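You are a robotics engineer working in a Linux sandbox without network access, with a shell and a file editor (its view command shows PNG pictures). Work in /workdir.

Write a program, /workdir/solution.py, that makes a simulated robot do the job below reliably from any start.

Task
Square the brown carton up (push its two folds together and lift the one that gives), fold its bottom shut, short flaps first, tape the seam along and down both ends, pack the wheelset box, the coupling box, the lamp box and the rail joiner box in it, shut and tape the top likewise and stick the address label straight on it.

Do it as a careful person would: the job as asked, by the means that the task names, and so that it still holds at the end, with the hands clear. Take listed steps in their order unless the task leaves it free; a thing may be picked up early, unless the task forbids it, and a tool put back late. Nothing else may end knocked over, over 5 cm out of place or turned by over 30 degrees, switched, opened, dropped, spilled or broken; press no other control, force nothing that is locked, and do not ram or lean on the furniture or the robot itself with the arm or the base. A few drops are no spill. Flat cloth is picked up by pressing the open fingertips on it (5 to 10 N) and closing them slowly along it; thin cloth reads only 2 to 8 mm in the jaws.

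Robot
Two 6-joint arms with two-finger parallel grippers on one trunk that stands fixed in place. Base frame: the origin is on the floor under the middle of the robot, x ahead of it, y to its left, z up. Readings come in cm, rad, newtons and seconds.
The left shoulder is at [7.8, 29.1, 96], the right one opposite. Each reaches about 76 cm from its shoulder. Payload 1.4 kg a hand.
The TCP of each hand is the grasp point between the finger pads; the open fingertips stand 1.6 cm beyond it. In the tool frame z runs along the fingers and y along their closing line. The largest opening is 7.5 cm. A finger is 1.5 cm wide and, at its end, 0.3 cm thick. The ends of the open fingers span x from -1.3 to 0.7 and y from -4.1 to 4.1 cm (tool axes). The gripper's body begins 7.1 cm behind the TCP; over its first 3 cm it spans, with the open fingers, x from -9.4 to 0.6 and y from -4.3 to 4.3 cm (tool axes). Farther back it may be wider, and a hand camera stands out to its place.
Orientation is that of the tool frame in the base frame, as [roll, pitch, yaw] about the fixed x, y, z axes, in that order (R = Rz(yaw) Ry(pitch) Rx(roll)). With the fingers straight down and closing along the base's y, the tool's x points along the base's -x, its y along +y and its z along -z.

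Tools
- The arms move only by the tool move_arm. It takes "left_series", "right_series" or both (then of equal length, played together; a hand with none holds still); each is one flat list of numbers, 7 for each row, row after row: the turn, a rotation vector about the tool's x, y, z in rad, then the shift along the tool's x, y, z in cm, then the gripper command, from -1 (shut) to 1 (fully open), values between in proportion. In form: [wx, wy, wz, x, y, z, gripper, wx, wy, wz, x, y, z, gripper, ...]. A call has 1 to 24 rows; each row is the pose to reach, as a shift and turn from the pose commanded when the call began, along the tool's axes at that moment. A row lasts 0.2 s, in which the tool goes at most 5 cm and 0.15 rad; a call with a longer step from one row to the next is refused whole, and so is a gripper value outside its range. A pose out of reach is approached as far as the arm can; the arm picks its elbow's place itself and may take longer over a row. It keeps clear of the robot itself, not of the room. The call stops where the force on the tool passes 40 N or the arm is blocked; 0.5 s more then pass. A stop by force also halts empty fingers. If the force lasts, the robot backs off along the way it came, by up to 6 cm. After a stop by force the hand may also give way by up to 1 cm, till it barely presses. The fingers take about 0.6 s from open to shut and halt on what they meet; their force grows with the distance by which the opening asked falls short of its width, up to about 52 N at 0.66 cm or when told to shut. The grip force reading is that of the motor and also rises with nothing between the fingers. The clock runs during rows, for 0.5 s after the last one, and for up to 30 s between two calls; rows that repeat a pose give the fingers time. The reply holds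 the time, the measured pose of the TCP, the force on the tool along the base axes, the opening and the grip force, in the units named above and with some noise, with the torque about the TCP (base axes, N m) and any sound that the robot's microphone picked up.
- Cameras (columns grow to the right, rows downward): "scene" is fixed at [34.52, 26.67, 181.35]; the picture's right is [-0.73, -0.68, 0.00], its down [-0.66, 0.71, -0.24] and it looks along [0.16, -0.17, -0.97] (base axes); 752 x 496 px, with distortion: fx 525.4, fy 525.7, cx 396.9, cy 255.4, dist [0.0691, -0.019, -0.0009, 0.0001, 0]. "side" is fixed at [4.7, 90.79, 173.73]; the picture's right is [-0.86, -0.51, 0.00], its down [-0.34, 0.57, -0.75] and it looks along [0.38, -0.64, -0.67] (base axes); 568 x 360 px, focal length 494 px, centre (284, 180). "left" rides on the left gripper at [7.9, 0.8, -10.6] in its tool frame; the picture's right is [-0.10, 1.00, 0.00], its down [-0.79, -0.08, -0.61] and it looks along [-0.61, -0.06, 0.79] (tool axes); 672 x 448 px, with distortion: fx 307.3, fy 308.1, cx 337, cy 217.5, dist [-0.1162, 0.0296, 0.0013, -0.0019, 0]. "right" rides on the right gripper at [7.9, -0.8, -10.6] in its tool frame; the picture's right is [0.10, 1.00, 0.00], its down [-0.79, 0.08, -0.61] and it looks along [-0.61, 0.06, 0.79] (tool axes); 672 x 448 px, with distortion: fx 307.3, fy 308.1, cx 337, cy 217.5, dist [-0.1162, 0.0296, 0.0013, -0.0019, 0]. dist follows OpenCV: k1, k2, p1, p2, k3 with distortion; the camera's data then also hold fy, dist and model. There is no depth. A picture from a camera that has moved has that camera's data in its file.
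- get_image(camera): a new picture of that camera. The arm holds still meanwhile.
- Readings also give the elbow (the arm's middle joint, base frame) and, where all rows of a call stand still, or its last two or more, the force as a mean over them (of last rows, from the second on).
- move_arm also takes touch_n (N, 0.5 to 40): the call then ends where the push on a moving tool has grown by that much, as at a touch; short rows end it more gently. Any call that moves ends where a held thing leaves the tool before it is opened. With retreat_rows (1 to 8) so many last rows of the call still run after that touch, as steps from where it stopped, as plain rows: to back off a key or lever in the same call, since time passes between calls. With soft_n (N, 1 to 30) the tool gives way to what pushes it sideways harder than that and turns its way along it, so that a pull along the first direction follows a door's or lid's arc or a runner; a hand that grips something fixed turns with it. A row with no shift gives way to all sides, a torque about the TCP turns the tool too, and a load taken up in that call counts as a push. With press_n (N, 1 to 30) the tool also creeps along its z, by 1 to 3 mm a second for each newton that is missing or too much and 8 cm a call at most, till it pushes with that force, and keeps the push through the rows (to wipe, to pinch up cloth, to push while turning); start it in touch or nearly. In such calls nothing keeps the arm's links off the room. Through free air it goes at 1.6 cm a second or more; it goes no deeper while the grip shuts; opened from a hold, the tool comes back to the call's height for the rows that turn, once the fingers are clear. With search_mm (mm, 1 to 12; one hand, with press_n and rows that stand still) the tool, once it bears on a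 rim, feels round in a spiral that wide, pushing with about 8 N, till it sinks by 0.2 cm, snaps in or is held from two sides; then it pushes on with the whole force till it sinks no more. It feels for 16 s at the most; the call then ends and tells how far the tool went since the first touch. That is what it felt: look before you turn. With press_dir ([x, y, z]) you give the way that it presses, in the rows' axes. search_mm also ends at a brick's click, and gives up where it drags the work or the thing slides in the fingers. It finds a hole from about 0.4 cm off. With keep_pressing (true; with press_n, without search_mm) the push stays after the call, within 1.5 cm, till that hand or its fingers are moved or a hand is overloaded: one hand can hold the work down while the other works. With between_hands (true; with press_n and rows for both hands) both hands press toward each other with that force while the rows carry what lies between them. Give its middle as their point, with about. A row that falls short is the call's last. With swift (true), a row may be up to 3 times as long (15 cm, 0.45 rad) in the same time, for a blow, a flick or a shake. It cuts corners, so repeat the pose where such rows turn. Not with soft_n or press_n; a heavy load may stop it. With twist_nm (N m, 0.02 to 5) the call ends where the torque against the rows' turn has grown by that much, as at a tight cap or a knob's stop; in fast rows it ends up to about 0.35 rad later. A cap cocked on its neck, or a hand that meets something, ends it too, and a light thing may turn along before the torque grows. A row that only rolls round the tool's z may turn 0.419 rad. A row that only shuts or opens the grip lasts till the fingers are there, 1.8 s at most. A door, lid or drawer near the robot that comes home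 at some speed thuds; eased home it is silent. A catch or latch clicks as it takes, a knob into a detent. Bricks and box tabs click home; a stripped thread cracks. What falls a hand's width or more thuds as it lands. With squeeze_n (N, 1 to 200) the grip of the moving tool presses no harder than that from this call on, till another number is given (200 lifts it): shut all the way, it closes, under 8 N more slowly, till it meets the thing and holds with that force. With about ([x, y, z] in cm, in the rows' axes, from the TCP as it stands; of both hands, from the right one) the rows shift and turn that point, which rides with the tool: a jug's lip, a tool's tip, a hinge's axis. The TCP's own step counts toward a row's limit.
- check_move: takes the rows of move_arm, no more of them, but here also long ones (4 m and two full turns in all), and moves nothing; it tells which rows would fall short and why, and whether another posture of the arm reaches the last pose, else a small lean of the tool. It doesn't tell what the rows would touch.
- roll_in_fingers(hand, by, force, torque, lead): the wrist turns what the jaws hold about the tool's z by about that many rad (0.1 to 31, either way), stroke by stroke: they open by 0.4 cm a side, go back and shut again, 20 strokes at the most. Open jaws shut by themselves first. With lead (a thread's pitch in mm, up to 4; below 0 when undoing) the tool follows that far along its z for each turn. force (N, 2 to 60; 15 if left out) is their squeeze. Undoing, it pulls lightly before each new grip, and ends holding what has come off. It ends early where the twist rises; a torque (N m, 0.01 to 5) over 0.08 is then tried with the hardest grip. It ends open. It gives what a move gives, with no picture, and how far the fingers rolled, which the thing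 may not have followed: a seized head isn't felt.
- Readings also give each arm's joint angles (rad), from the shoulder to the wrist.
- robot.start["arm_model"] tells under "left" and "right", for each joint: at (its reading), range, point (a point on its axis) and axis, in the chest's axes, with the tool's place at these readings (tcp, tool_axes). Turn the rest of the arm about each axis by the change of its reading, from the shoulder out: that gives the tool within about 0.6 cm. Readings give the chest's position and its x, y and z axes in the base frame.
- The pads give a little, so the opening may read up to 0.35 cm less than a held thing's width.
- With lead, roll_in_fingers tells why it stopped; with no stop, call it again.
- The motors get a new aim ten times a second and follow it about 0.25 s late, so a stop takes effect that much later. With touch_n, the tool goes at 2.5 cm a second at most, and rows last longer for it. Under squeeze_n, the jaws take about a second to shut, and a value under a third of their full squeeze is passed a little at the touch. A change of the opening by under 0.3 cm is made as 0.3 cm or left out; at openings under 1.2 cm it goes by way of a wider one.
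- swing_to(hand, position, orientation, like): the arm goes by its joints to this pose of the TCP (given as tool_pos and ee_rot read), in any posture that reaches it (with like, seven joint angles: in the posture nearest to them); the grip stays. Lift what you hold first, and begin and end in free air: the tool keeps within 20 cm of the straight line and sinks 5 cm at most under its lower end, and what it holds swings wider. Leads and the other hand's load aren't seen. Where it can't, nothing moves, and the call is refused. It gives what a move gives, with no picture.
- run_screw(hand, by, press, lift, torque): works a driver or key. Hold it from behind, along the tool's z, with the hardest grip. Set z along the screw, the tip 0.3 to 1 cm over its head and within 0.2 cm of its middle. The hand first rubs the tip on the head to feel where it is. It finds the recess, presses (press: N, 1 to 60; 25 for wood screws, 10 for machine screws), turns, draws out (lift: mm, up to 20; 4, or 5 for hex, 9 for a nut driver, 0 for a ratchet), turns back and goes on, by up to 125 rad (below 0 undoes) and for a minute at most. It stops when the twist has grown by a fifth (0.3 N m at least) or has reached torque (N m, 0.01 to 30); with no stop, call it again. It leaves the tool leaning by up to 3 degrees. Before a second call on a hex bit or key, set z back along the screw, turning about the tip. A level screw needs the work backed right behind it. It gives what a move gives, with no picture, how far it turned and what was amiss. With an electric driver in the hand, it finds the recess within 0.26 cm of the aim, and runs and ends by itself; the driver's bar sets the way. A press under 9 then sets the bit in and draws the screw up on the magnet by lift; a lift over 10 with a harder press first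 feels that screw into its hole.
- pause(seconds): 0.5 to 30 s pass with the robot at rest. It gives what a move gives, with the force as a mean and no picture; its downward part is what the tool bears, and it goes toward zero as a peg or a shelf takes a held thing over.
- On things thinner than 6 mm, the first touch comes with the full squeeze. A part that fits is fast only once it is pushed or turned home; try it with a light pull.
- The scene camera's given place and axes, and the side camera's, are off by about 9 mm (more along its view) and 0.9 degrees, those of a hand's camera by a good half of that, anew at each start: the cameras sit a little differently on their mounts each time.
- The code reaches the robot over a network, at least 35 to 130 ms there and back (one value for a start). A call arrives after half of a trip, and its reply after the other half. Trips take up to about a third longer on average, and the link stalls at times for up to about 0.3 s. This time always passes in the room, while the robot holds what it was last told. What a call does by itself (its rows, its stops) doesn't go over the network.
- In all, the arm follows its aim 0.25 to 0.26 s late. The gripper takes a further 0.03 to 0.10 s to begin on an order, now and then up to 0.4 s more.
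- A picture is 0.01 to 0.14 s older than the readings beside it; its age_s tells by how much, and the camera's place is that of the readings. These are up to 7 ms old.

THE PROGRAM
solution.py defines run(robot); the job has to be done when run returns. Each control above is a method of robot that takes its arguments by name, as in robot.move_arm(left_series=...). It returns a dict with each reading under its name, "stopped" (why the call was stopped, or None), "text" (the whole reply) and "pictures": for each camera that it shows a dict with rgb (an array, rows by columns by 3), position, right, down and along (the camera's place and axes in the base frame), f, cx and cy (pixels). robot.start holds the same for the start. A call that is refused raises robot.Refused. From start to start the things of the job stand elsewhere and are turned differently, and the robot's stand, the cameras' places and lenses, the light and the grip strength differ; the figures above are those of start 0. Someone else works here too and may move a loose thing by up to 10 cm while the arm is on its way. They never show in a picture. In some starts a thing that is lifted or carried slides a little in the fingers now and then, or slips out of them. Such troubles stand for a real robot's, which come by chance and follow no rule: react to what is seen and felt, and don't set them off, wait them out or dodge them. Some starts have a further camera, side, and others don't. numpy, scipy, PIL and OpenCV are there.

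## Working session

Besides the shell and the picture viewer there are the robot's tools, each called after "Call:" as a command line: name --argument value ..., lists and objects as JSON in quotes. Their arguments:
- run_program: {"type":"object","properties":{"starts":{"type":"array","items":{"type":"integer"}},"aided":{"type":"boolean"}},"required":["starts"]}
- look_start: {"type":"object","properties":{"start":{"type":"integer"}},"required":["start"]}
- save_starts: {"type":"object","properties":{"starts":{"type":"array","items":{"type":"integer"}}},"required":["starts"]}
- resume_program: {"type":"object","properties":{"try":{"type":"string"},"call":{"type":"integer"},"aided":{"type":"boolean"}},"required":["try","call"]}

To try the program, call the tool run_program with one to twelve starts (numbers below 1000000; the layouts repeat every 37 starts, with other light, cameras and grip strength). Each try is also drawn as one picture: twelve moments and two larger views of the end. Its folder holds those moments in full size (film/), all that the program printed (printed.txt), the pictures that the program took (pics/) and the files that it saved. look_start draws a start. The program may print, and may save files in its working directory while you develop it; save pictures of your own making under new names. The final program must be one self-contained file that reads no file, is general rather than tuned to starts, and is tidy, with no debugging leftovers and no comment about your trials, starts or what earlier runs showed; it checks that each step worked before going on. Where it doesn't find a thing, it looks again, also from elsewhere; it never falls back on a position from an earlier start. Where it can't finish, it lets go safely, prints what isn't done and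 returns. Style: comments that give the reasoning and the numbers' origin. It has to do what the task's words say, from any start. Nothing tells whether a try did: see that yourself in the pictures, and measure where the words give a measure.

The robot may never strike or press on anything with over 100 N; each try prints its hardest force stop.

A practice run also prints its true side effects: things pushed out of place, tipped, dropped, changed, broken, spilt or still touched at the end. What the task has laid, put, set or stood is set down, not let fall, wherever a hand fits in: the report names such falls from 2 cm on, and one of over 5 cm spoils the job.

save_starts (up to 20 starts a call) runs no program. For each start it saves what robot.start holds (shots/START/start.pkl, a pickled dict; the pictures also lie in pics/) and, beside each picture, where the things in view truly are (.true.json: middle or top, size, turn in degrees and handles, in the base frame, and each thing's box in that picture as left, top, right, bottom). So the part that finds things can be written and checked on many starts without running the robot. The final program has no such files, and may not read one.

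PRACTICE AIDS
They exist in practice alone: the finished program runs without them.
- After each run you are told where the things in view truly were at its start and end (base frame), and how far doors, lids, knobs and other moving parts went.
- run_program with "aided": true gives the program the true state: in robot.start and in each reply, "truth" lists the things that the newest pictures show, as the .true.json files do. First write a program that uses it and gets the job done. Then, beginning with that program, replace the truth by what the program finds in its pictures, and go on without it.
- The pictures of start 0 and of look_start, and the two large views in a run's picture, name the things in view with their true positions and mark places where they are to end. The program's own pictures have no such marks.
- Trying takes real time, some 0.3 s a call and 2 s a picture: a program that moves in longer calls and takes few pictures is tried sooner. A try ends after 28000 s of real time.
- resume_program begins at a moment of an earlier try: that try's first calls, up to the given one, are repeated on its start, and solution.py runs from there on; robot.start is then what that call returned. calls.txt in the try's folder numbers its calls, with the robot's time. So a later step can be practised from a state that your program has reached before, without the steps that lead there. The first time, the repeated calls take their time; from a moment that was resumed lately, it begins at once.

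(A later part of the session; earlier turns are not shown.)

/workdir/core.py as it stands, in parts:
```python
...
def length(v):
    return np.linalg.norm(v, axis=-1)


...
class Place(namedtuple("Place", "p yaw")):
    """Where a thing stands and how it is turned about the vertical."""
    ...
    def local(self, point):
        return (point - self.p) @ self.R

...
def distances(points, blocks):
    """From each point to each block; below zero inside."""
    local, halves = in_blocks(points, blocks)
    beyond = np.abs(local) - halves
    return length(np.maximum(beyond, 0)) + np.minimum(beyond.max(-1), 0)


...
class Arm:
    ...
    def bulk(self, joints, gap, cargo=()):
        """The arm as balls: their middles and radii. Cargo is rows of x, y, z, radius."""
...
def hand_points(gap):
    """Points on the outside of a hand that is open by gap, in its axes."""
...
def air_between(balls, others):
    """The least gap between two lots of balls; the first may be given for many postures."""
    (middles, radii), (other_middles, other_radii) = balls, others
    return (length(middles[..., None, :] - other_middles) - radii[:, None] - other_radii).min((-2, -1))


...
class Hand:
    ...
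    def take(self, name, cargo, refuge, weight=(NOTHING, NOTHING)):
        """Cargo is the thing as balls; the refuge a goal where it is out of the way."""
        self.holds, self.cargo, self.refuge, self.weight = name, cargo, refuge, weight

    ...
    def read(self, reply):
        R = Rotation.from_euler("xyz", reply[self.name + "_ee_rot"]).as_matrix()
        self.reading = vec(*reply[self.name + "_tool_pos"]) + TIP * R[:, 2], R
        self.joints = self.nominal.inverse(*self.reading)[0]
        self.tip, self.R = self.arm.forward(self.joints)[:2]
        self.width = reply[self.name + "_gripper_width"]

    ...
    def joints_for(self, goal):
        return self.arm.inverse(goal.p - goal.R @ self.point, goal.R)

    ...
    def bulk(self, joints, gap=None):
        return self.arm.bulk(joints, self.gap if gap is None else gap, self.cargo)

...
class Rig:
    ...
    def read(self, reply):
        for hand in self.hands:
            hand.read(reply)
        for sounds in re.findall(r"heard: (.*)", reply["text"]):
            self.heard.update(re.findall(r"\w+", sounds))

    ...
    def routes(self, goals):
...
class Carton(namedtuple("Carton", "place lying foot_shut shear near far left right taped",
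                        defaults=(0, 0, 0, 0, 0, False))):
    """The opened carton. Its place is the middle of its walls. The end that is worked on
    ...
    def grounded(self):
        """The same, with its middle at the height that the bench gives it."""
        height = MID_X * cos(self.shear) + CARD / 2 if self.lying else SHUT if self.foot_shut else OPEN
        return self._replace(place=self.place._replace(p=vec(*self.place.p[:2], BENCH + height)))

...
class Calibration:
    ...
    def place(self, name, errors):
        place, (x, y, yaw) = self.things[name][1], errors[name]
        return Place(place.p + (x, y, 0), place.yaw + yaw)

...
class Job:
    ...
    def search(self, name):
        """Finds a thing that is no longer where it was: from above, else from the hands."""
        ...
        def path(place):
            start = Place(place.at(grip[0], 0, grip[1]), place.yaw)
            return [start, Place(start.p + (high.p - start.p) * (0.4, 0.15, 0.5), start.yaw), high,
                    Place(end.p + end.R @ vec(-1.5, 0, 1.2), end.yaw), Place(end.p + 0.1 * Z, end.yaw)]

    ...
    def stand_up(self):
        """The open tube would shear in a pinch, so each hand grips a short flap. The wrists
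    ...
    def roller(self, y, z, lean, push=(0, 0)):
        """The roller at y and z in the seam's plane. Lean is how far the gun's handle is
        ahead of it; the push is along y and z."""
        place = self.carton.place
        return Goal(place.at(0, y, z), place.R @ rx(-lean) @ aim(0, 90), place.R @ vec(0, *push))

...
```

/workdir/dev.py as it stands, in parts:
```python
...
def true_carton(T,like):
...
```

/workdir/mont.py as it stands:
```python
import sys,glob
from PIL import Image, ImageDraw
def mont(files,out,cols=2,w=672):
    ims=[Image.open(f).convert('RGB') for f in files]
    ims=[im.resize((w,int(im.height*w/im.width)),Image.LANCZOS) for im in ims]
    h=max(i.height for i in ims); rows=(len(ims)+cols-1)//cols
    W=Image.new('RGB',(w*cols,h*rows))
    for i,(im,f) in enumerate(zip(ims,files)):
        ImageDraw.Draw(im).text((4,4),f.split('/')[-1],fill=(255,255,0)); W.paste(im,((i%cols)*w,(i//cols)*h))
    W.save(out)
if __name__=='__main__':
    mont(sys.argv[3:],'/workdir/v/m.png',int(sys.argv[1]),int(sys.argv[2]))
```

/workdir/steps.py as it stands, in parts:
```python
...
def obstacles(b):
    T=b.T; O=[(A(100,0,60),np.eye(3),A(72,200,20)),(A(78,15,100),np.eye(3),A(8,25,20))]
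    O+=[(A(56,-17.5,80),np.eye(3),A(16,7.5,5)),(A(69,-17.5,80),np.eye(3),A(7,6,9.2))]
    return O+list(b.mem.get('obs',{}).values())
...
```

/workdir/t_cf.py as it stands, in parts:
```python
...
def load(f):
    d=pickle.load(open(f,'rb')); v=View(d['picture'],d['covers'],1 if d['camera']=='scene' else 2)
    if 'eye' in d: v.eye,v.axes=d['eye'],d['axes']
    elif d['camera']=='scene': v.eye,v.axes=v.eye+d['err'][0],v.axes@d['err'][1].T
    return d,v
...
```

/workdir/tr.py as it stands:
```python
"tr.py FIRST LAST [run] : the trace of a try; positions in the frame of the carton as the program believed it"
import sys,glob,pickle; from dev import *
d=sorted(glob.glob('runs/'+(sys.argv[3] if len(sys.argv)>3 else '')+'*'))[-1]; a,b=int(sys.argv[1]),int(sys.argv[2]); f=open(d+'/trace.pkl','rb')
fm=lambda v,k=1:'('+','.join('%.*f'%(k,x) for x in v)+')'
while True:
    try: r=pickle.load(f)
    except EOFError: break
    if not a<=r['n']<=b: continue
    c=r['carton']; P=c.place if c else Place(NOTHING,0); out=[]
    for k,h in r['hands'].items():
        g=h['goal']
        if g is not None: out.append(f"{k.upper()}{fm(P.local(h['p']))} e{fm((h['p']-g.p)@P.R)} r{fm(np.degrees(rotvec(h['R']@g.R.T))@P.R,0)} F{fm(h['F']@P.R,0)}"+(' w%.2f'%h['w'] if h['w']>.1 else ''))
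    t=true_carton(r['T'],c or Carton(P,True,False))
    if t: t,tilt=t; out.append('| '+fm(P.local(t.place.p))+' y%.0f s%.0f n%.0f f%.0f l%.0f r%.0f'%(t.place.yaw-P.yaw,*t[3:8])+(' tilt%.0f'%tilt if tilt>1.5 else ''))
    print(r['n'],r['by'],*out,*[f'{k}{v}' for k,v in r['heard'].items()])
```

View /workdir/v/m.png

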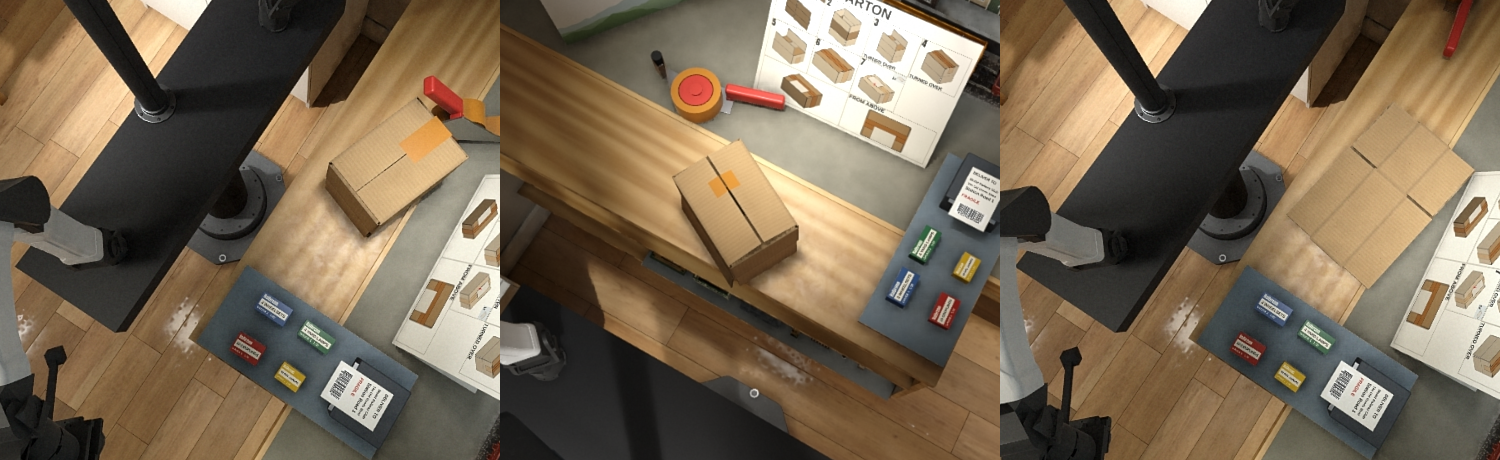

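```bash
cd /workdir; python3 tr.py 177 200 082_start25 | cut -c1-170; echo; grep -n -A12 "^\[14\]" runs/082_start28/log.txt | cut -c1-150
```

```text
178 tack:1942 R(-0.4,-4.7,4.8) e(-0.4,-0.0,-0.6) r(-1,1,0) F(-1,-0,16) w3.62 | (0.6,-0.1,-0.1) y-1 s-0 n90 f90 l90 r90
179 travel:536 L(0.3,3.8,9.8) e(0.3,0.8,0.3) r(2,-1,0) F(-0,-2,-4) w2.18 | (0.7,-0.1,-0.1) y-1 s-0 n90 f90 l90 r90
180 feel:517 L(0.3,3.1,7.7) e(0.3,0.6,0.4) r(1,-1,0) F(1,0,-4) w2.18 | (0.7,-0.1,-0.1) y-1 s-0 n90 f90 l90 r90
181 feel:521 L(0.3,3.2,7.2) e(0.3,0.7,0.5) r(1,-1,0) F(-1,1,-2) w2.18 | (0.7,-0.1,-0.1) y-1 s-0 n90 f90 l90 r90
182 feel:521 L(0.3,3.2,6.6) e(0.3,0.7,0.4) r(1,-1,0) F(1,2,-3) w2.18 | (0.7,-0.1,-0.1) y-1 s-0 n90 f90 l90 r90
183 feel:521 L(0.1,3.1,6.0) e(0.1,0.6,0.2) r(1,-1,0) F(1,1,-3) w2.18 | (0.7,-0.1,-0.1) y-1 s-0 n90 f90 l90 r90
184 feel:521 L(0.3,3.1,5.7) e(0.3,0.6,0.4) r(1,-1,0) F(-1,1,-2) w2.18 | (0.7,-0.1,-0.1) y-1 s-0 n90 f90 l90 r90
185 feel:521 L(0.7,3.0,5.7) e(0.7,0.5,0.9) r(1,-2,-0) F(-1,-0,-1) w2.18 | (0.7,-0.1,-0.1) y-1 s-0 n90 f90 l90 r90
186 feel:524 L(0.3,3.2,5.3) e(0.3,0.7,0.1) r(1,-1,1) F(-1,1,6) w2.18 | (0.7,-0.1,-0.1) y-1 s-0 n90 f90 l90 r90 rip1
187 tack:1947 L(0.1,9.9,5.2) e(0.1,0.3,-0.0) r(0,0,1) F(-2,-2,4) w2.18 | (1.1,-0.1,-0.1) y-1 s-0 n90 f90 l90 r90 rip1
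188 down_left_end:1956 L(0.1,14.3,3.6) e(0.1,0.4,0.2) r(2,-1,0) F(0,1,-3) w2.18 | (1.1,-0.1,-0.1) y-1 s-0 n90 f90 l90 r90
189 feel:517 L(-0.0,13.4,3.4) e(-0.0,0.5,0.1) r(1,-0,0) F(-0,0,-4) w2.18 | (1.1,-0.1,-0.1) y-1 s-0 n90 f90 l90 r90
190 feel:521 L(0.0,13.0,3.5) e(0.0,0.5,0.1) r(1,-0,0) F(2,1,-4) w2.18 | (1.1,-0.1,-0.1) y-1 s-0 n90 f90 l90 r90
191 feel:521 L(0.0,12.6,3.4) e(0.0,0.5,0.0) r(1,-0,0) F(0,2,-4) w2.18 | (1.1,-0.1,-0.1) y-1 s-0 n90 f90 l90 r90
192 feel:521 L(0.0,12.3,3.4) e(0.0,0.6,0.0) r(1,-0,0) F(1,1,-4) w2.18 | (1.1,-0.1,-0.1) y-1 s-0 n90 f90 l90 r90
193 feel:521 L(0.1,11.9,3.4) e(0.1,0.6,0.0) r(1,-0,0) F(-1,0,-6) w2.18 | (1.1,-0.1,-0.1) y-1 s-0 n90 f90 l90 r90
194 feel:521 L(0.2,11.7,3.3) e(0.2,0.8,-0.1) r(1,-1,1) F(0,2,-4) w2.18 | (1.1,-0.1,-0.1) y-1 s-0 n90 f90 l90 r90
195 feel:524 L(-0.0,11.3,3.5) e(-0.0,0.0,0.2) r(1,-0,-0) F(0,4,-3) w2.18 | (1.1,-0.1,-0.1) y-1 s-0 n90 f90 l90 r90
196 down_left_end:1958 L(-0.3,11.4,-0.8) e(-0.3,0.0,0.0) r(1,0,-1) F(-1,6,-3) w2.18 | (1.1,-0.1,-0.1) y-1 s-0 n90 f90 l90 r90
197 down_left_end:1962 L(0.1,11.9,-0.7) e(0.1,0.4,0.2) r(1,-0,-0) F(0,3,-4) w2.18 | (1.1,-0.1,-0.1) y-1 s-0 n90 f90 l90 r90 snap1
198 down_left_end:1963 L(0.3,20.0,10.0) e(0.3,0.7,0.7) r(1,-1,1) F(-2,-2,-5) w2.18 | (1.1,-0.1,-0.1) y-1 s-0 n90 f90 l90 r90
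199 tack:1948 R(-0.0,-7.5,9.4) e(-0.0,0.2,0.0) r(0,0,-0) F(2,1,0) w3.62 | (0.5,-0.2,-0.0) y-1 s-0 n78 f79 l89 r89
200 travel:536 L(-12.3,37.3,-5.2) e(1.7,0.6,1.2) r(2,-3,0) F(-2,-1,-4) w2.18 | (0.5,-0.2,-0.0) y-1 s-0 n78 f79 l89 r89

59:[14] call 520 t1103 tape the top
60-   !! 556 ['the right forearm leant on something, up to 10 N']
61-   !! 557 ['the right forearm leant on something, up to 14 N']
62-Once more, since the tape wasn't cut.
63-   snag at call 577
64-    587 true [48.1 14.2 84.7] -24 s0 n90 fnan l90 rnan tilt 0 | err [ 0.4 -0.1] -0 s-0 n-2 f+nan l-15 r+nan
65-    gun [47.9 47.5] 104 err [-0. -0.]
66-    602 true [46.8 16.7 84.7] -30 s0 n90 f90 l90 rnan tilt 0 | err [ 0.4 -0. ] -1
67-    606 true [45.7 19.  84.7] -35 s0 n90 f90 l90 rnan tilt 0 | err [0.4 0. ] -0
68-    610 true [44.8 21.  84.7] -40 s0 n90 f90 l90 rnan tilt 0 | err [0.3 0.1] 1
69-Once more, since the carton keeps being elsewhere.
70-   snag at call 610
71-    618 true [44.8 21.  84.7] -40 s0 n90 f90 l90 r90 tilt 0 | err [0.3 0.1] 1 s-0 n-2 f-2 l-15 r-5
```

```bash
cd /workdir; cat > t_rol.py <<'E'
"where the roller truly was, against the true seam"
import sys,glob; from dev import *
def recs(d):
    f=open(d+'/trace.pkl','rb')
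    while True:
        try: yield pickle.load(f)
        except EOFError: return
if __name__=='__main__':
 for d in sorted(sum([glob.glob('runs/'+a+'*') for a in sys.argv[1:]],[])):
    out=[]
    for r in recs(d):
        by=r['by'].split(':')[0]; h=r['hands']['l']; c=r['carton']
        if by not in('tack','lay_strip','down_left_end') or h['goal'] is None or length(h['goal'].push)<5: continue
        t=true_carton(r['T'],c); g=r['T'].get('red tape gun')
        if not t: continue
        P=t[0].place; s='%s%d(%.1f'%(by[0],r['heard'].get('rip',0),P.local(h['p'])[0])
        if g:
            a,b=P.local(vec(*g['handles'][0])),P.local(vec(*g['centre'])); s+=' T%.1f'%(a+(b-a)*2.4)[0]
        out.append(s+')')
    print(d[5:],*out)
E
python3 t_rol.py 081 082
```

```text
081_start1
081_start12 t2(0.5 T-0.4) d1(0.2 T-0.6) l1(-0.1 T-1.3) l5(0.1 T-1.0) l2(0.4 T-0.6) d1(1.2 T0.2) t2(0.3 T-0.9) d2(0.1 T-1.0) l1(0.3 T-1.0) l5(0.2 T-1.0) l2(0.3 T-0.8) d2(0.2 T-0.9)
081_start20 t2(0.5 T0.3) d1(0.4 T0.3) l2(-0.0 T0.1) l5(0.2 T0.2) l2(0.3 T0.3) d1(1.4 T0.9) t2(0.1 T-0.1) d2(-0.0 T-0.3) l1(-0.1 T-0.4) l5(0.0 T-0.2) l2(0.4 T0.0) d2(0.3 T-0.1)
081_start22
081_start30
081_start34 t2(0.3 T-0.1) d1(0.2 T-0.2) l1(0.0 T-0.5) l5(0.4 T-0.2) l2(0.7 T0.2) d1(0.7 T0.3) t2(0.3 T0.2) d2(0.2 T0.2) l2(0.2 T0.0) l5(0.4 T0.4) l2(0.5 T0.5) d2(0.1 T0.3)
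081_start5
081_start7
082_start1 t2(0.0 T-0.7) d1(-0.1 T-0.5) l1(0.1 T-0.4) l5(-0.0 T-0.5) l2(-0.2 T-0.6) d1(0.4 T0.0) t2(0.1 T-0.7) d2(0.0 T-0.8) l3(-0.0 T-0.1) l4(0.6 T0.5) l3(-0.1 T0.3) d2(-0.0 T0.2)
082_start21
082_start22 t2(0.7 T0.3) d1(0.4 T0.2) l1(0.4 T-0.3) l5(0.0 T-0.6) l2(0.5 T0.1) d1(0.9 T0.7) t3(0.7 T-0.3) d2(0.5 T-0.1) l1(0.7 T-0.5) l4(0.1 T-0.8) l2(0.9 T0.1) d2(0.6 T-0.2)
082_start25 t1(-1.1 T-1.5) d0(-1.6 T-1.9)
082_start28 t2(0.4 T-0.5) d1(0.4 T-0.5) l1(0.2 T-0.7) l5(0.3 T-0.7) l2(0.6 T-0.3) d1(1.1 T0.0) t2(0.4 T-0.4) d2(0.2 T-0.5) l0(0.2 T-2.3) l0(0.1 T-2.7) l0(0.2 T-2.5) d0(-0.1 T-2.9) l2(-0.1 T0.3) l5(-0.2 T0.2) l2(0.0 T0.4) d2(-1.1 T-0.5)
082_start30
082_start5 t2(0.2 T-0.3) d1(0.0 T-0.5)
082_start7 t2(0.4 T-0.2) d1(0.3 T-0.1) l2(0.2 T-0.0) l5(0.6 T0.4) l2(0.2 T-0.1) d1(1.1 T0.4) t2(0.5 T-0.0) d2(0.2 T-0.3) l1(0.3 T-0.1) l5(0.6 T0.2) l2(0.6 T0.1) d2(0.2 T-0.3)
```

```bash
cd /workdir; cat > t1.py <<'E'
from t_rol import *
for r in recs('runs/082_start28'):
    if 545<=r['n']<=560 or 640<=r['n']<=640:
        h=r['hands']['l']; g=r['T'].get('red tape gun'); P=r['carton'].place
        print(r['n'],r['by'],P.local(h['p']),h['F']@P.R, g and (vec(*g['handles'][0])-h['tip'])@h['R'], g and (vec(*g['centre'])-h['tip'])@h['R'],'R',P.local(r['hands']['r']['p']),P.p,round(P.yaw))
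E
python3 t1.py; python3 mont.py 2 700 runs/082_start28/film/0{8,9}*.png 2>/dev/null; ls runs/082_start28/film
```

```text
545 down_left_end:1963 [ 0.4 20.4 10.3] [ 0.1  0.  -5.4] [-3.5  0.2 -2.7] [ 5.8 -1.6 -2.9] R [-0.2 -5.1  4.6] [48.2 13.8 84.8] -22
546 tack:1948 [ 0.5 20.5 10.4] [-0.2 -0.9 -4.2] [-3.5  0.3 -2.7] [ 5.8 -1.7 -2.9] R [-0.1 -7.5  9.5] [48.2 13.8 84.8] -22
548 travel:536 [ 0.  20.3 10.5] [ 0.8 -1.1 -4.8] [-3.5  0.3 -2.7] [ 5.8 -1.6 -2.9] R [ 4.9 -6.1  8.5] [48.2 14.  84.8] -24
550 feel:517 [ 0.  20.3 10.5] [-0.2 -1.2 -5. ] [-3.5  0.3 -2.7] [ 5.8 -1.6 -2.9] R [ 4.9 -6.   6.7] [48.2 14.  84.8] -24
551 feel:521 [ 0.  20.3 10.5] [ 0.6  0.1 -4.8] [-3.5  0.3 -2.7] [ 5.8 -1.6 -2.9] R [ 5.  -6.   6.3] [48.2 14.  84.8] -24
552 feel:521 [ 0.  20.3 10.5] [ 0.3  0.  -3.8] [-3.5  0.3 -2.7] [ 5.8 -1.6 -2.9] R [ 4.9 -6.   5.9] [48.2 14.  84.8] -24
553 feel:521 [ 0.  20.3 10.5] [ 0.4 -0.  -4.7] [-3.5  0.3 -2.7] [ 5.8 -1.6 -2.9] R [ 5.  -6.   5.4] [48.2 14.  84.8] -24
554 feel:521 [ 0.  20.3 10.5] [ 0.1  0.4 -3.4] [-3.6  0.3 -2.7] [ 5.8 -1.6 -2.9] R [ 5.  -5.9  5.3] [48.2 14.  84.8] -24
555 feel:524 [ 0.  20.3 10.5] [ 0.2 -1.  -4.1] [-3.6  0.2 -2.7] [ 5.8 -1.6 -2.9] R [ 5.  -6.   4.7] [48.2 14.  84.8] -24
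556 travel:536 [  1.2 -12.5   9.4] [-5.4  5.6  1.3] [-3.6  0.3 -2.7] [ 5.7 -1.3 -2.9] R [ 5.  -6.1  4.7] [48.2 14.  84.8] -24
557 lay_strip:1981 [  0.4 -14.3   0.5] [-0.6  0.8 -3.6] [-3.6  0.1 -2.4] [ 5.6 -1.4 -3.6] R [ 5.  -6.2  4.7] [48.2 14.  84.8] -24
558 feel:517 [  0.5 -13.1   0.5] [-0.7 -0.1 -3.5] [-3.6 -0.1 -2.5] [ 5.8 -1.7 -3.7] R [ 5.  -6.2  4.7] [48.2 14.  84.8] -24
559 feel:521 [  0.5 -12.7   0.6] [ 0.2 -1.1 -4.1] [-3.6 -0.1 -2.5] [ 5.7 -1.7 -3.7] R [ 5.  -6.2  4.7] [48.2 14.  84.8] -24
560 feel:521 [  0.6 -12.7   0.6] [ 1.8 -2.9 -4.3] [-3.6 -0.1 -2.5] [ 5.7 -1.8 -3.7] R [ 5.  -6.2  4.7] [48.2 14.  84.8] -24
640 grasp_gun:1420 [-14.2  36.7  -3.6] [0.  0.  0.7] [-4.8 -0.2 -1.9] [ 4.5 -1.9 -1.5] R [  4.1 -71.7  15.3] [47.4 14.6 84.8] -18
00_0s.png
01_228s.png
02_523s.png
03_781s.png
04_914s.png
05_1009s.png
06_1216s.png
07_1256s.png
08_1279s.png
09_1330s.png
10_1428s.png
11_1545s.png
```

```bash
cd /workdir; cat > ckl.py <<'E'
"load the checkpoint of a try at a step"
import os,glob,re; from dev import *
def ck(run,k):
    n=int(re.search(r'\[%d\] call (\d+)'%k,open(f'runs/{run}/log.txt').read())[1]); t=float(re.search(r'\[%d\] call \d+ t(\d+)'%k,open(f'runs/{run}/log.txt').read())[1])
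    for f in sorted(glob.glob('ck/*.pkl'),key=os.path.getmtime)[::-1]:
        if abs(float(f[3:].split('_')[0])*5-t)<1:
            k0,n0,d=pickle.load(open(f,'rb'))
            if (k0,n0)==(k,n): j=Job.__new__(Job); j.__dict__.update(d); return j
E
cat > t1.py <<'E'
from ckl import *
j=ck('082_start30',3); print(j.carton,j.front)
def approach(goals_of):
    G=goals_of(j.carton.place)
    for h,g in G.items():
        q,room=h.joints_for(g); m,r=h.bulk(q,4.5)
        print(h.name,g.p,np.degrees(q),np.degrees(room),{k:round(float((distances(m,b)-r[:,None]).min()),1) for k,b in j.rig.obstacles.items()})
        t=time.time(); print(j.rig.routes({h:g}) is not None,time.time()-t)
    raise SystemExit
j.approach=approach; j.stand_up()
E
python3 t1.py
```

```text
Carton(place=Place(p=array([49.7, 21.3, 87.6]), yaw=np.float64(-5.326294757758442)), lying=True, foot_shut=False, shear=0, near=0, far=0, left=0, right=0, taped=False) 30.043660140227917
left [38.  33.1 89.8] [-14.1 -22.6 161.4 -18.5  72.5  -8.5] 13.561407431631103 {'bench': 6.9, 'trunk': 2.8, 'card': 26.2, 'board': 39.4, 'label': 46.1, 'wheelset box': 41.5, 'coupling box': 50.9, 'lamp box': 42.8, 'rail joiner box': 52.2, 'gun': 7.7, 'carton': 0.1}
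True 1.100938081741333
right [36.  11.9 89.8] [-74.   39.1  87.8  19.6  20.4 -58.2] 18.352524769433316 {'bench': 5.7, 'trunk': 2.6, 'card': 28.4, 'board': 19.1, 'label': 29.3, 'wheelset box': 20.7, 'coupling box': 30.1, 'lamp box': 23.7, 'rail joiner box': 32.4, 'gun': 26.3, 'carton': 0.3}
False 35.6522433757782
```

```bash
cd /workdir; python3 tr.py 77 92 082_start21 | cut -c1-230; cat > t1.py <<'E'
from ckl import *
j=ck('082_start21',3)
for x,y,yaw in((48.4,31.3,-7),(48.4,31.3,0),(48.4,31.3,6),(50,31,-6),(50,31,0),(51.5,27,-6)):
  P=Place(vec(x,y,87.6),yaw)
  for h in j.rig.hands:
    o=[]
    for tilt in(72,62):
      for out in(3.5,0):
        g=Goal(P.at(2.6-OPEN-out,h.side*MID_Y,-4.8),P.R@aim(0,tilt)); q,room=h.joints_for(g); m,r=h.bulk(q,4.5); k=np.minimum(q-LOWEST,HIGHEST-q)
        D=distances(m,j.rig.obstacles['trunk'])-r[:,None]
        o.append('%3.0f%s/%.1f(%d,%d)'%(np.degrees(room),'J%d'%(k.argmin()+1) if k.min()<room+1e-6 else 'D ',D.min(),*np.unravel_index(D.argmin(),D.shape)))
    print(x,y,yaw,h.name[0],*o)
E
python3 t1.py
```

```text
78 travel:536 L(0.4,14.4,-0.0) e(-0.1,0.1,-0.0) r(0,0,0) F(-1,-3,0) | (-0.2,0.0,0.0) y0 s0 n0 f0 l0 rnan
79 travel:536 R(0.8,-13.9,0.0) e(0.1,0.1,0.0) r(-0,-0,-0) F(0,0,-1) | (-0.2,0.0,-0.0) y0 s0 nnan f0 l0 r0
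81 feel:517 L(0.4,12.3,-0.1) e(-0.1,0.0,-0.1) r(0,0,0) F(0,1,-0) R(0.7,-11.9,0.1) e(0.0,-0.0,0.1) r(0,-0,0) F(-2,-2,1) | (-0.2,0.0,-0.0) y0 s0 nnan f0 l0 r0
82 feel:521 L(0.5,11.9,-0.2) e(-0.0,0.0,-0.2) r(0,0,0) F(1,3,0) R(0.7,-11.7,0.1) e(0.0,-0.1,0.1) r(0,-0,0) F(-1,-1,0) | (-0.2,0.0,-0.0) y0 s0 nnan f0 l0 r0
83 feel:521 L(0.5,11.7,-0.1) e(0.0,0.0,-0.1) r(0,0,0) F(2,3,-2) R(0.7,-11.4,0.1) e(0.0,-0.1,0.1) r(0,-0,0) F(-1,-1,-1) | (-0.2,0.0,-0.0) y0 s0 nnan f0 l0 r0
84 feel:521 L(0.5,11.4,-0.1) e(0.0,0.0,-0.1) r(0,0,0) F(1,2,-1) R(0.7,-11.0,0.1) e(0.1,-0.0,0.1) r(0,-0,0) F(-1,-1,1) | (-0.2,-0.1,-0.0) y0 s-0 nnan f0 l0 r0
85 feel:521 L(0.6,11.2,-0.1) e(0.1,0.2,-0.1) r(1,-0,-0) F(1,1,-0) R(0.8,-10.8,0.0) e(0.1,-0.1,0.0) r(-0,-0,0) F(-2,-4,0) | (-0.2,-0.1,-0.0) y0 s-1 nnan f0 l0 r0
86 feel:521 L(0.7,11.3,-0.2) e(0.2,0.6,-0.2) r(2,-1,0) F(1,7,-1) R(0.8,-10.6,0.0) e(0.1,-0.2,0.0) r(0,-0,0) F(-2,-5,1) | (-0.1,0.1,-0.0) y1 s-1 nnan f0 l0 r0
87 feel:524 L(0.6,11.1,-0.1) e(0.1,-0.0,-0.1) r(1,0,0) F(-1,6,1) R(0.7,-10.6,0.2) e(0.1,0.2,0.2) r(0,-0,0) F(-0,-9,-1) | (-0.1,-0.0,-0.0) y1 s-1 nnan f0 l0 r0
88 carry:1682 L(3.6,7.2,-0.1) e(-0.0,-0.1,-0.1) r(-0,-0,-0) F(0,7,-0) R(4.3,-14.5,-0.1) e(-0.1,0.1,-0.1) r(-0,-0,-0) F(-2,-8,1) | (2.9,-4.0,-0.1) y3 s-13 nnan fnan l0 r0
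89 carry:1686 L(3.5,10.7,-0.0) e(-0.1,-0.1,-0.0) r(0,0,-0) F(-0,0,0) R(4.6,-18.1,-0.2) e(0.0,0.0,-0.2) r(-0,0,-0) F(0,1,-1) | (2.8,-4.0,-0.2) y4 s-13 nnan fnan l0 r0
90 travel:536 L(-25.3,25.4,12.4) e(0.0,-0.1,-0.0) r(-0,-0,0) F(1,1,1) | (-0.6,-0.2,-0.2) y2 s-13 n0 f0 lnan r0
91 travel:536 R(-13.7,-84.0,12.4) e(0.2,-0.1,-0.0) r(0,-0,-0) F(1,-0,-1) | (-0.6,-0.2,-0.1) y2 s-13 n0 f0 l0 r0
48.4 31.3 -7 l  10J3/3.6(59,0)  15J3/5.9(86,2)  16J3/2.9(59,0)  20J3/6.4(59,0)
48.4 31.3 -7 r  -4D /1.0(59,0)  -1D /4.5(59,0)  -9D /0.1(59,0)  -8D /3.6(59,0)
48.4 31.3 0 l   1J3/0.1(86,2)   7J3/2.7(86,2)   8J3/1.7(59,0)  13J3/4.3(85,2)
48.4 31.3 0 r  21D /2.3(59,0)  18D /5.4(66,0)  12D /1.7(59,0)   9D /5.2(59,0)
48.4 31.3 6 l  -5J3/-2.7(86,2)   1J4/0.4(86,2)   1J3/-0.4(86,2)   8J3/2.5(85,2)
48.4 31.3 6 r  29J5/3.4(61,0)  31D /6.2(66,0)  27D /2.7(61,0)  21D /6.2(61,0)
50 31 -6 l  11J3/4.2(86,2)  16J3/6.4(86,2)  16J3/4.3(59,0)  22J3/7.5(85,2)
50 31 -6 r   2D /2.7(59,0)   2D /5.8(66,0)  -5D /2.1(59,0)  -6D /5.5(59,0)
50 31 0 l   3J3/1.0(86,2)   9J3/3.9(86,2)   9J3/2.8(85,2)  16J3/5.4(85,2)
50 31 0 r  21D /3.9(59,0)  18D /6.4(66,0)  12D /3.3(59,0)   8D /6.8(59,0)
51.5 27 -6 l   7J3/2.8(86,2)  13J4/5.7(86,2)  13J3/4.4(85,2)  19J3/7.1(85,2)
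51.5 27 -6 r  20D /4.2(59,0)  19D /6.8(66,0)  13D /3.6(59,0)  11D /7.1(59,0)
```

```bash
cd /workdir; grep -A9 "^\[3\]" runs/082_start25/log.txt | cut -c1-150; python3 tr.py 98 126 082_start25 | grep -v travel | cut -c1-200
```

```text
[3] call 78 t176 stand the carton bottom up
    97 true [47.5 14.  91.9] -5 s-1 n0 fnan l0 rnan tilt 0 | err [0.1 0.1] 1 s+1
[4] call 98 t227 fold the short flaps of the bottom
    107 true [47.6 13.8 91.9] -5 s-0 n0 fnan l48 rnan tilt 0 | err [0.1 0.1] 0 s+0 l+1 r+nan
    116 true [47.7 14.  91.9] -5 s-1 n0 fnan l48 rnan tilt 0 | err [ 0.1 -0. ] 1 s+1 l+1 r+nan
    126 true [48.7 16.9 91.9] -5 s-2 n-2 fnan l69 rnan tilt 0 | err [-0.  -0.2] 0 s+2 l-3 r+nan
Once more, since a short flap stands up again.
   snag at call 126
    127 true [48.7 16.9 91.9] -5 s-2 n-2 fnan l69 rnan tilt 0 | err [-0.  -0.2] 1 s+2 n-0 f+nan l-3 r+nan
    137 true [48.1 14.6 91.9] -20 s-3 n-1 fnan l79 rnan tilt 0 | err [-0.1 -0.1] 1 s+1 l-5 r+nan
102 push_short_flaps:1826 L(-0.4,5.7,4.9) e(-0.2,0.4,-0.6) r(1,1,1) F(-1,-0,3) R(-0.1,-11.1,2.6) e(0.1,0.0,0.1) r(0,-0,-0) F(1,0,0) | (0.1,-0.2,0.1) y-0 s-0 n0 f-0 l87 r1
104 push_short_flaps:1828 L(-0.3,11.6,10.7) e(-0.0,0.0,-0.2) r(0,0,0) F(-2,-2,-1) R(0.0,-15.1,2.4) e(0.2,0.0,-0.1) r(-0,-0,-0) F(1,1,-0) | (0.1,-0.2,0.1) y-0 s-0 n0 f-0 l48 r1
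111 push_short_flaps:1826 L(-0.2,11.3,2.5) e(-0.0,0.1,-0.0) r(0,-0,-0) F(0,1,-0) R(-0.5,-5.6,4.9) e(-0.3,-0.3,-0.7) r(-1,1,-0) F(-2,-0,4) | (-0.0,0.2,0.1) y0 s-1 n0 f-0 l48 r94
113 push_short_flaps:1828 L(-0.3,15.2,2.4) e(-0.0,0.0,-0.1) r(0,0,-0) F(-2,-3,-0) R(-0.1,-11.4,10.7) e(0.1,0.2,-0.0) r(0,-0,-0) F(1,0,-0) | (0.0,0.1,0.1) y0 s-1 n0 f-0 l48 r52
121 push_short_flaps:1826 L(0.6,7.3,0.6) e(0.9,1.3,-0.4) r(3,-2,0) F(3,0,2) R(0.6,-6.2,3.8) e(1.9,-0.1,3.1) r(2,-5,-2) F(-4,-11,34) | (2.6,2.2,-0.3) y-1 s-3 n10 f-1 l123 r74
123 push_short_flaps:1828 L(-0.3,10.2,10.7) e(-0.1,0.2,-0.1) r(0,0,0) F(-2,-2,-1) R(-1.1,-9.0,10.7) e(0.1,0.0,-0.2) r(-0,0,-0) F(1,1,0) | (0.7,3.0,0.0) y-1 s-2 n-2 f-1 l69 r52
```

```bash
cd /workdir; cat > t_sf.py <<'E'
"short flap styles: joint room and clearance from the long flaps and the end wall's rim"
import util,itertools; from dev import *
rig=Rig(type('R',(),{'start':util.load(31)}))
fingers = hand_points(0); fingers = fingers[fingers[:, 2] > -8] + 0.3 * X
def dense():
    P=hand_points(0); out=[P]
    from scipy.spatial import ConvexHull
    for part in (P[:36],P[36:54],P[54:62],P[62:64],P[64:]):
        out+= [a+(b-a)*np.linspace(0,1,9)[:,None] for a,b in itertools.combinations(part,2)][::2 if len(part)>20 else 1]
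    return np.unique(np.round(np.vstack(out)*2)/2,axis=0)
H=dense()
def on_flap(hand,style,place,angle,off=0):
    radius=np.interp(angle,(40,60),(5,5.6)); azimuth,roll,x,deep=style
    R = aim(-hand.side * azimuth, np.interp(angle, (60, 134), (60, deep)), hand.side * roll)
    inward = -hand.side * Y
    outward, normal = inward * sin(angle) + Z * cos(angle), Z * sin(angle) - inward * cos(angle)
    points = fingers @ R.T
    stands_off = -(points @ normal)[points @ outward + radius < FLAP].min()
    tip = (vec(x, hand.side * MID_Y, SHORT_HINGE) + outward * radius + normal * (stands_off + CARD / 2 + off) + 0.3 * R[:, 0])
    return Goal(place.at(*tip), place.R @ R, NOTHING, 0)
B=[Block(vec(s*MID_X,0,3),LEVEL,vec(.2,MID_Y,OPEN-3)) for s in(-1,1)]
def rate(hand,style,place):
    G=[on_flap(hand,style,place,a,off) for a,off in((0,3),(0,0),(48,3),(70,0),(90,0),(112,0),(134,0))]
    room=min(np.degrees(hand.joints_for(g)[1]) for g in G)
    air=min(distances(place.local(g.p+H@g.R.T),B).min() for g in G[2:])
    g=G[-1]; L=place.local(g.p+H@g.R.T); rim=distances(L,[Block(vec(0,hand.side*MID_Y,0),LEVEL,vec(MID_X,.2,SHORT_HINGE+.2))]).min()
    return room,air,rim
if __name__=='__main__':
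  print(len(H))
  for x,y,z,yaw in((44,14,OPEN,-6),(46,14,OPEN,-6),(48,14,OPEN,-6),(46,16.5,OPEN,0),(48,14,OPEN,-12),(45,14,SHUT,-22),(48,19.5,SHUT,-22)):
    P=Place(vec(x,y,80+z),yaw)
    for h in rig.hands:
        print(x,y,z,yaw,h.name[0],*['%3.0f/%4.1f/%3.1f'%rate(h,(*s,28),P) for s in[(70, 35, 0), (60, 45, 0), (45, 40, -0.5), (30, 30, -1)]],end=' | ')
        S=[(a,r,x0,d) for a in(70,60,50,40,30) for r in(0,30,50,70,90) for x0 in(0,1.5,3) for d in(28,36)]
        Rr=[(rate(h,s,P),s) for s in S]; Rr.sort(key=lambda t:-min(t[0][0]/8,t[0][1]/1.2,t[0][2]/.5))
        print(*['%s %.0f/%.1f/%.1f'%(s,*r) for r,s in Rr[:2]])
E
OMP_NUM_THREADS=1 python3 t_sf.py
```

```text
2552
44 14 11.85 -6 l   1/-0.1/0.9  22/-0.2/0.9  34/ 0.3/1.2  45/-0.2/1.7 | (50, 50, 0, 36) 31/1.0/0.4 (60, 0, 1.5, 28) 24/0.6/1.5
44 14 11.85 -6 r   9/-0.1/0.9  15/-0.2/0.9  19/ 0.3/1.2  18/-0.2/1.7 | (70, 0, 1.5, 36) 20/1.3/0.9 (50, 50, 0, 36) 36/1.0/0.4
46 14 11.85 -6 l  -1/-0.1/0.9  22/-0.2/0.9  34/ 0.3/1.2  46/-0.2/1.7 | (50, 50, 0, 36) 31/1.0/0.4 (60, 0, 1.5, 28) 24/0.6/1.5
46 14 11.85 -6 r   2/-0.1/0.9   8/-0.2/0.9  13/ 0.3/1.2  12/-0.2/1.7 | (70, 0, 1.5, 36) 14/1.3/0.9 (50, 50, 0, 36) 29/1.0/0.4
48 14 11.85 -6 l  -4/-0.1/0.9  21/-0.2/0.9  35/ 0.3/1.2  45/-0.2/1.7 | (50, 50, 0, 36) 32/1.0/0.4 (60, 0, 1.5, 28) 24/0.6/1.5
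48 14 11.85 -6 r  -4/-0.1/0.9   2/-0.2/0.9   7/ 0.3/1.2   7/-0.2/1.7 | (70, 0, 1.5, 36) 7/1.3/0.9 (50, 50, 0, 36) 23/1.0/0.4
46 16.5 11.85 0 l   5/-0.1/0.9  27/-0.2/0.9  35/ 0.3/1.2  47/-0.2/1.7 | (70, 0, 1.5, 36) 7/1.3/0.9 (50, 50, 0, 36) 32/1.0/0.4
46 16.5 11.85 0 r  -9/-0.1/0.9  -3/-0.2/0.9   3/ 0.3/1.2   4/-0.2/1.7 | (50, 50, 0, 36) 19/1.0/0.4 (50, 90, 0, 36) 25/0.6/0.4
48 14 11.85 -12 l -28/-0.1/0.9   5/-0.2/0.9  32/ 0.3/1.2  42/-0.2/1.7 | (50, 50, 0, 36) 25/1.0/0.4 (60, 0, 1.5, 28) 9/0.6/1.5
48 14 11.85 -12 r  -0/-0.1/0.9   6/-0.2/0.9   9/ 0.3/1.2   7/-0.2/1.7 | (70, 0, 1.5, 36) 11/1.3/0.9 (50, 50, 0, 36) 26/1.0/0.4
45 14 4.7749999999999995 -22 l -31/-0.1/0.9  -1/-0.2/0.9  29/ 0.3/1.2  35/-0.2/1.7 | (50, 50, 0, 36) 24/1.0/0.4 (50, 90, 0, 36) 21/0.6/0.4
45 14 4.7749999999999995 -22 r  27/-0.1/0.9  32/-0.2/0.9  32/ 0.3/1.2  26/-0.2/1.7 | (70, 0, 1.5, 36) 38/1.3/0.9 (50, 50, 0, 36) 42/1.0/0.4
48 19.5 4.7749999999999995 -22 l -36/-0.1/0.9 -25/-0.2/0.9  12/ 0.3/1.2  32/-0.2/1.7 | (50, 0, 3, 36) 4/0.5/1.0 (40, 30, 1.5, 36) 20/0.4/0.9
48 19.5 4.7749999999999995 -22 r   1/-0.1/0.9   6/-0.2/0.9   5/ 0.3/1.2  -1/-0.2/1.7 | (70, 0, 1.5, 36) 11/1.3/0.9 (50, 50, 0, 36) 23/1.0/0.4
```

```bash
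cd /workdir; cat > t1.py <<'E'
from t_sf import *
spots=[Place(vec(x,y,80+z),yaw) for x,y,z,yaw in((44,14,OPEN,-6),(48,14,OPEN,-6),(46,16.5,OPEN,0),(48,14,OPEN,-12),(45,14,SHUT,-22),(48,14,SHUT,-22),(48,19.5,SHUT,-22))]
out=[]
for s in itertools.product((58,54,50,46,42,36),(30,40,50,60,70),(0,.5,1,1.5),(31,34)):
    _,air,rim=rate(rig.right,s,spots[0])
    if air>.9 and rim>.5: out.append((s,air,rim,[[int(min(np.degrees(h.joints_for(on_flap(h,s,P,a,off))[1]) for a,off in((0,3),(0,0),(48,3),(70,0),(90,0),(134,0)))) for P in spots] for h in rig.hands]))
out.sort(key=lambda o:-min(o[1],o[2]*2))
for o in out[:25]: print(o[0],'%.1f %.1f'%o[1:3],*o[3])
E
OMP_NUM_THREADS=1 python3 t1.py
```

```text
(54, 40, 0, 34) 1.0 0.5 [29, 30, 30, 19, 14, 7, -18] [27, 14, 10, 18, 43, 33, 16]
(50, 40, 0.5, 34) 1.0 0.6 [31, 32, 32, 25, 24, 13, 0] [27, 14, 10, 18, 42, 33, 15]
(54, 50, 0, 34) 1.3 0.5 [29, 30, 30, 17, 13, 4, -17] [30, 17, 12, 21, 41, 36, 19]
(50, 40, 0, 34) 0.9 0.6 [31, 32, 32, 26, 24, 14, 1] [28, 16, 12, 19, 43, 33, 16]
```

```bash
cd /workdir; cat > t1.py <<'E'
from t_sf import *
P=Place(vec(48,19.5,80+SHUT),-22)
for s in((46,45,.5,34),(46,50,0,34),(46,55,.3,34),(42,50,.5,34),(42,60,0,34)): print(s,np.round(rate(rig.left,s,P),1))
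job=Job(type('R',(),{'start':util.load(31)})); L,R=job.left,job.right
L.take('gun',GUN_BALLS,None); L.point=ROLLER
top, wall = SHUT + ROLLER_RADIUS, -END - ROLLER_RADIUS
for foot in(False,True):
 for x,y,yaw in((45,14,-22),(48,14,-24),(48,19.5,-22),(45,14,-28)):
  job.carton=Carton(Place(vec(x,y,0),yaw),False,foot).grounded(); place=job.carton.place
  for az in (117,107):
    gr=Goal(place.at(5, -6, SHUT + 0.65), place.R @ aim(az, 75, -10)); q,room=R.joints_for(gr)
    B=R.bulk(q,0); o=[]
    for st in((wall-2.5,top+1,0),(wall-2,top+1,15),(wall-2,top+1,25),(wall-2,3,12),(wall-2,0,0),(wall,0,0),(wall,4.2,0),(wall+.7,5.8,0),(wall+4,top,8),(-4,top,15)):
        q2,r2=L.joints_for(job.roller(*st)); o.append('%4.1f/%2.0f'%(air_between(L.bulk(q2,2.2),B),np.degrees(r2)))
    print(int(foot),x,y,yaw,az,'room %3.0f'%np.degrees(room),*o)
E
OMP_NUM_THREADS=1 python3 t1.py
```

```text
(46, 45, 0.5, 34) [7.  0.5 0.7]
(46, 50, 0, 34) [7.2 0.5 0.7]
(46, 55, 0.3, 34) [5.5 0.2 0.6]
(42, 50, 0.5, 34) [13.9  0.3  0.7]
(42, 60, 0, 34) [13.4  0.3  0.3]
0 45 14 -22 117 room  23  1.1/53  2.4/61  2.4/56  2.3/53  2.3/52  2.0/49  2.4/57  2.3/58  2.3/57  2.4/55
0 45 14 -22 107 room  32 -0.6/53  0.9/61  0.9/56  0.8/53  1.0/52  0.3/49  0.9/57  1.0/58  1.0/57  1.9/55
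0 48 14 -24 117 room  23  1.2/60  2.4/64  2.4/60  2.3/56  2.3/54  2.0/52  2.4/60  2.3/63  2.3/60  2.4/59
0 48 14 -24 107 room  33 -0.5/60  0.9/64  0.9/60  0.8/56  1.0/54  0.3/52  0.9/60  1.0/63  1.0/60  1.9/59
0 48 19.5 -22 117 room  15  1.6/62  2.4/59  2.4/56  2.3/51  2.3/47  2.0/46  2.4/54  2.3/57  2.3/56  2.4/56
0 48 19.5 -22 107 room  30 -0.2/62  0.9/59  0.9/56  0.8/51  1.0/47  0.3/46  0.9/54  1.0/57  1.0/56  1.9/56
0 45 14 -28 117 room  28  2.2/60  2.4/58  2.4/55  2.3/50  2.3/47  2.0/45  2.4/54  2.3/57  2.3/55  2.4/55
0 45 14 -28 107 room  39  0.2/60  0.9/58  0.9/55  0.8/50  1.0/47  0.3/45  0.9/54  1.0/57  1.0/55  1.9/55
1 45 14 -22 117 room  23  1.3/52  2.4/46  2.4/42  2.3/40  2.3/41  2.0/38  2.4/45  2.3/47  2.3/42  2.4/40
1 45 14 -22 107 room  32 -0.6/52  0.9/46  0.9/42  0.8/40  1.0/41  0.3/38  0.9/45  1.0/47  1.0/42  1.9/40
1 48 14 -24 117 room  23  1.4/54  2.4/49  2.4/46  2.3/43  2.3/41  2.0/41  2.4/47  2.3/49  2.3/46  2.4/45
1 48 14 -24 107 room  33 -0.5/54  0.9/49  0.9/46  0.8/43  1.0/41  0.3/41  0.9/47  1.0/49  1.0/46  1.9/45
1 48 19.5 -22 117 room  22  1.9/47  2.4/44  2.4/41  2.3/37  2.3/36  2.0/34  2.4/41  2.3/43  2.3/41  2.4/42
1 48 19.5 -22 107 room  36 -0.2/47  0.9/44  0.9/41  0.8/37  1.0/36  0.3/34  0.9/41  1.0/43  1.0/41  1.9/42
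1 45 14 -28 117 room  28  2.2/47  2.4/43  2.4/40  2.3/36  2.3/35  2.0/34  2.4/40  2.3/42  2.3/40  2.4/40
1 45 14 -28 107 room  39  0.2/47  0.9/43  0.9/40  0.8/36  1.0/35  0.3/34  0.9/40  1.0/42  1.0/40  1.9/40
```

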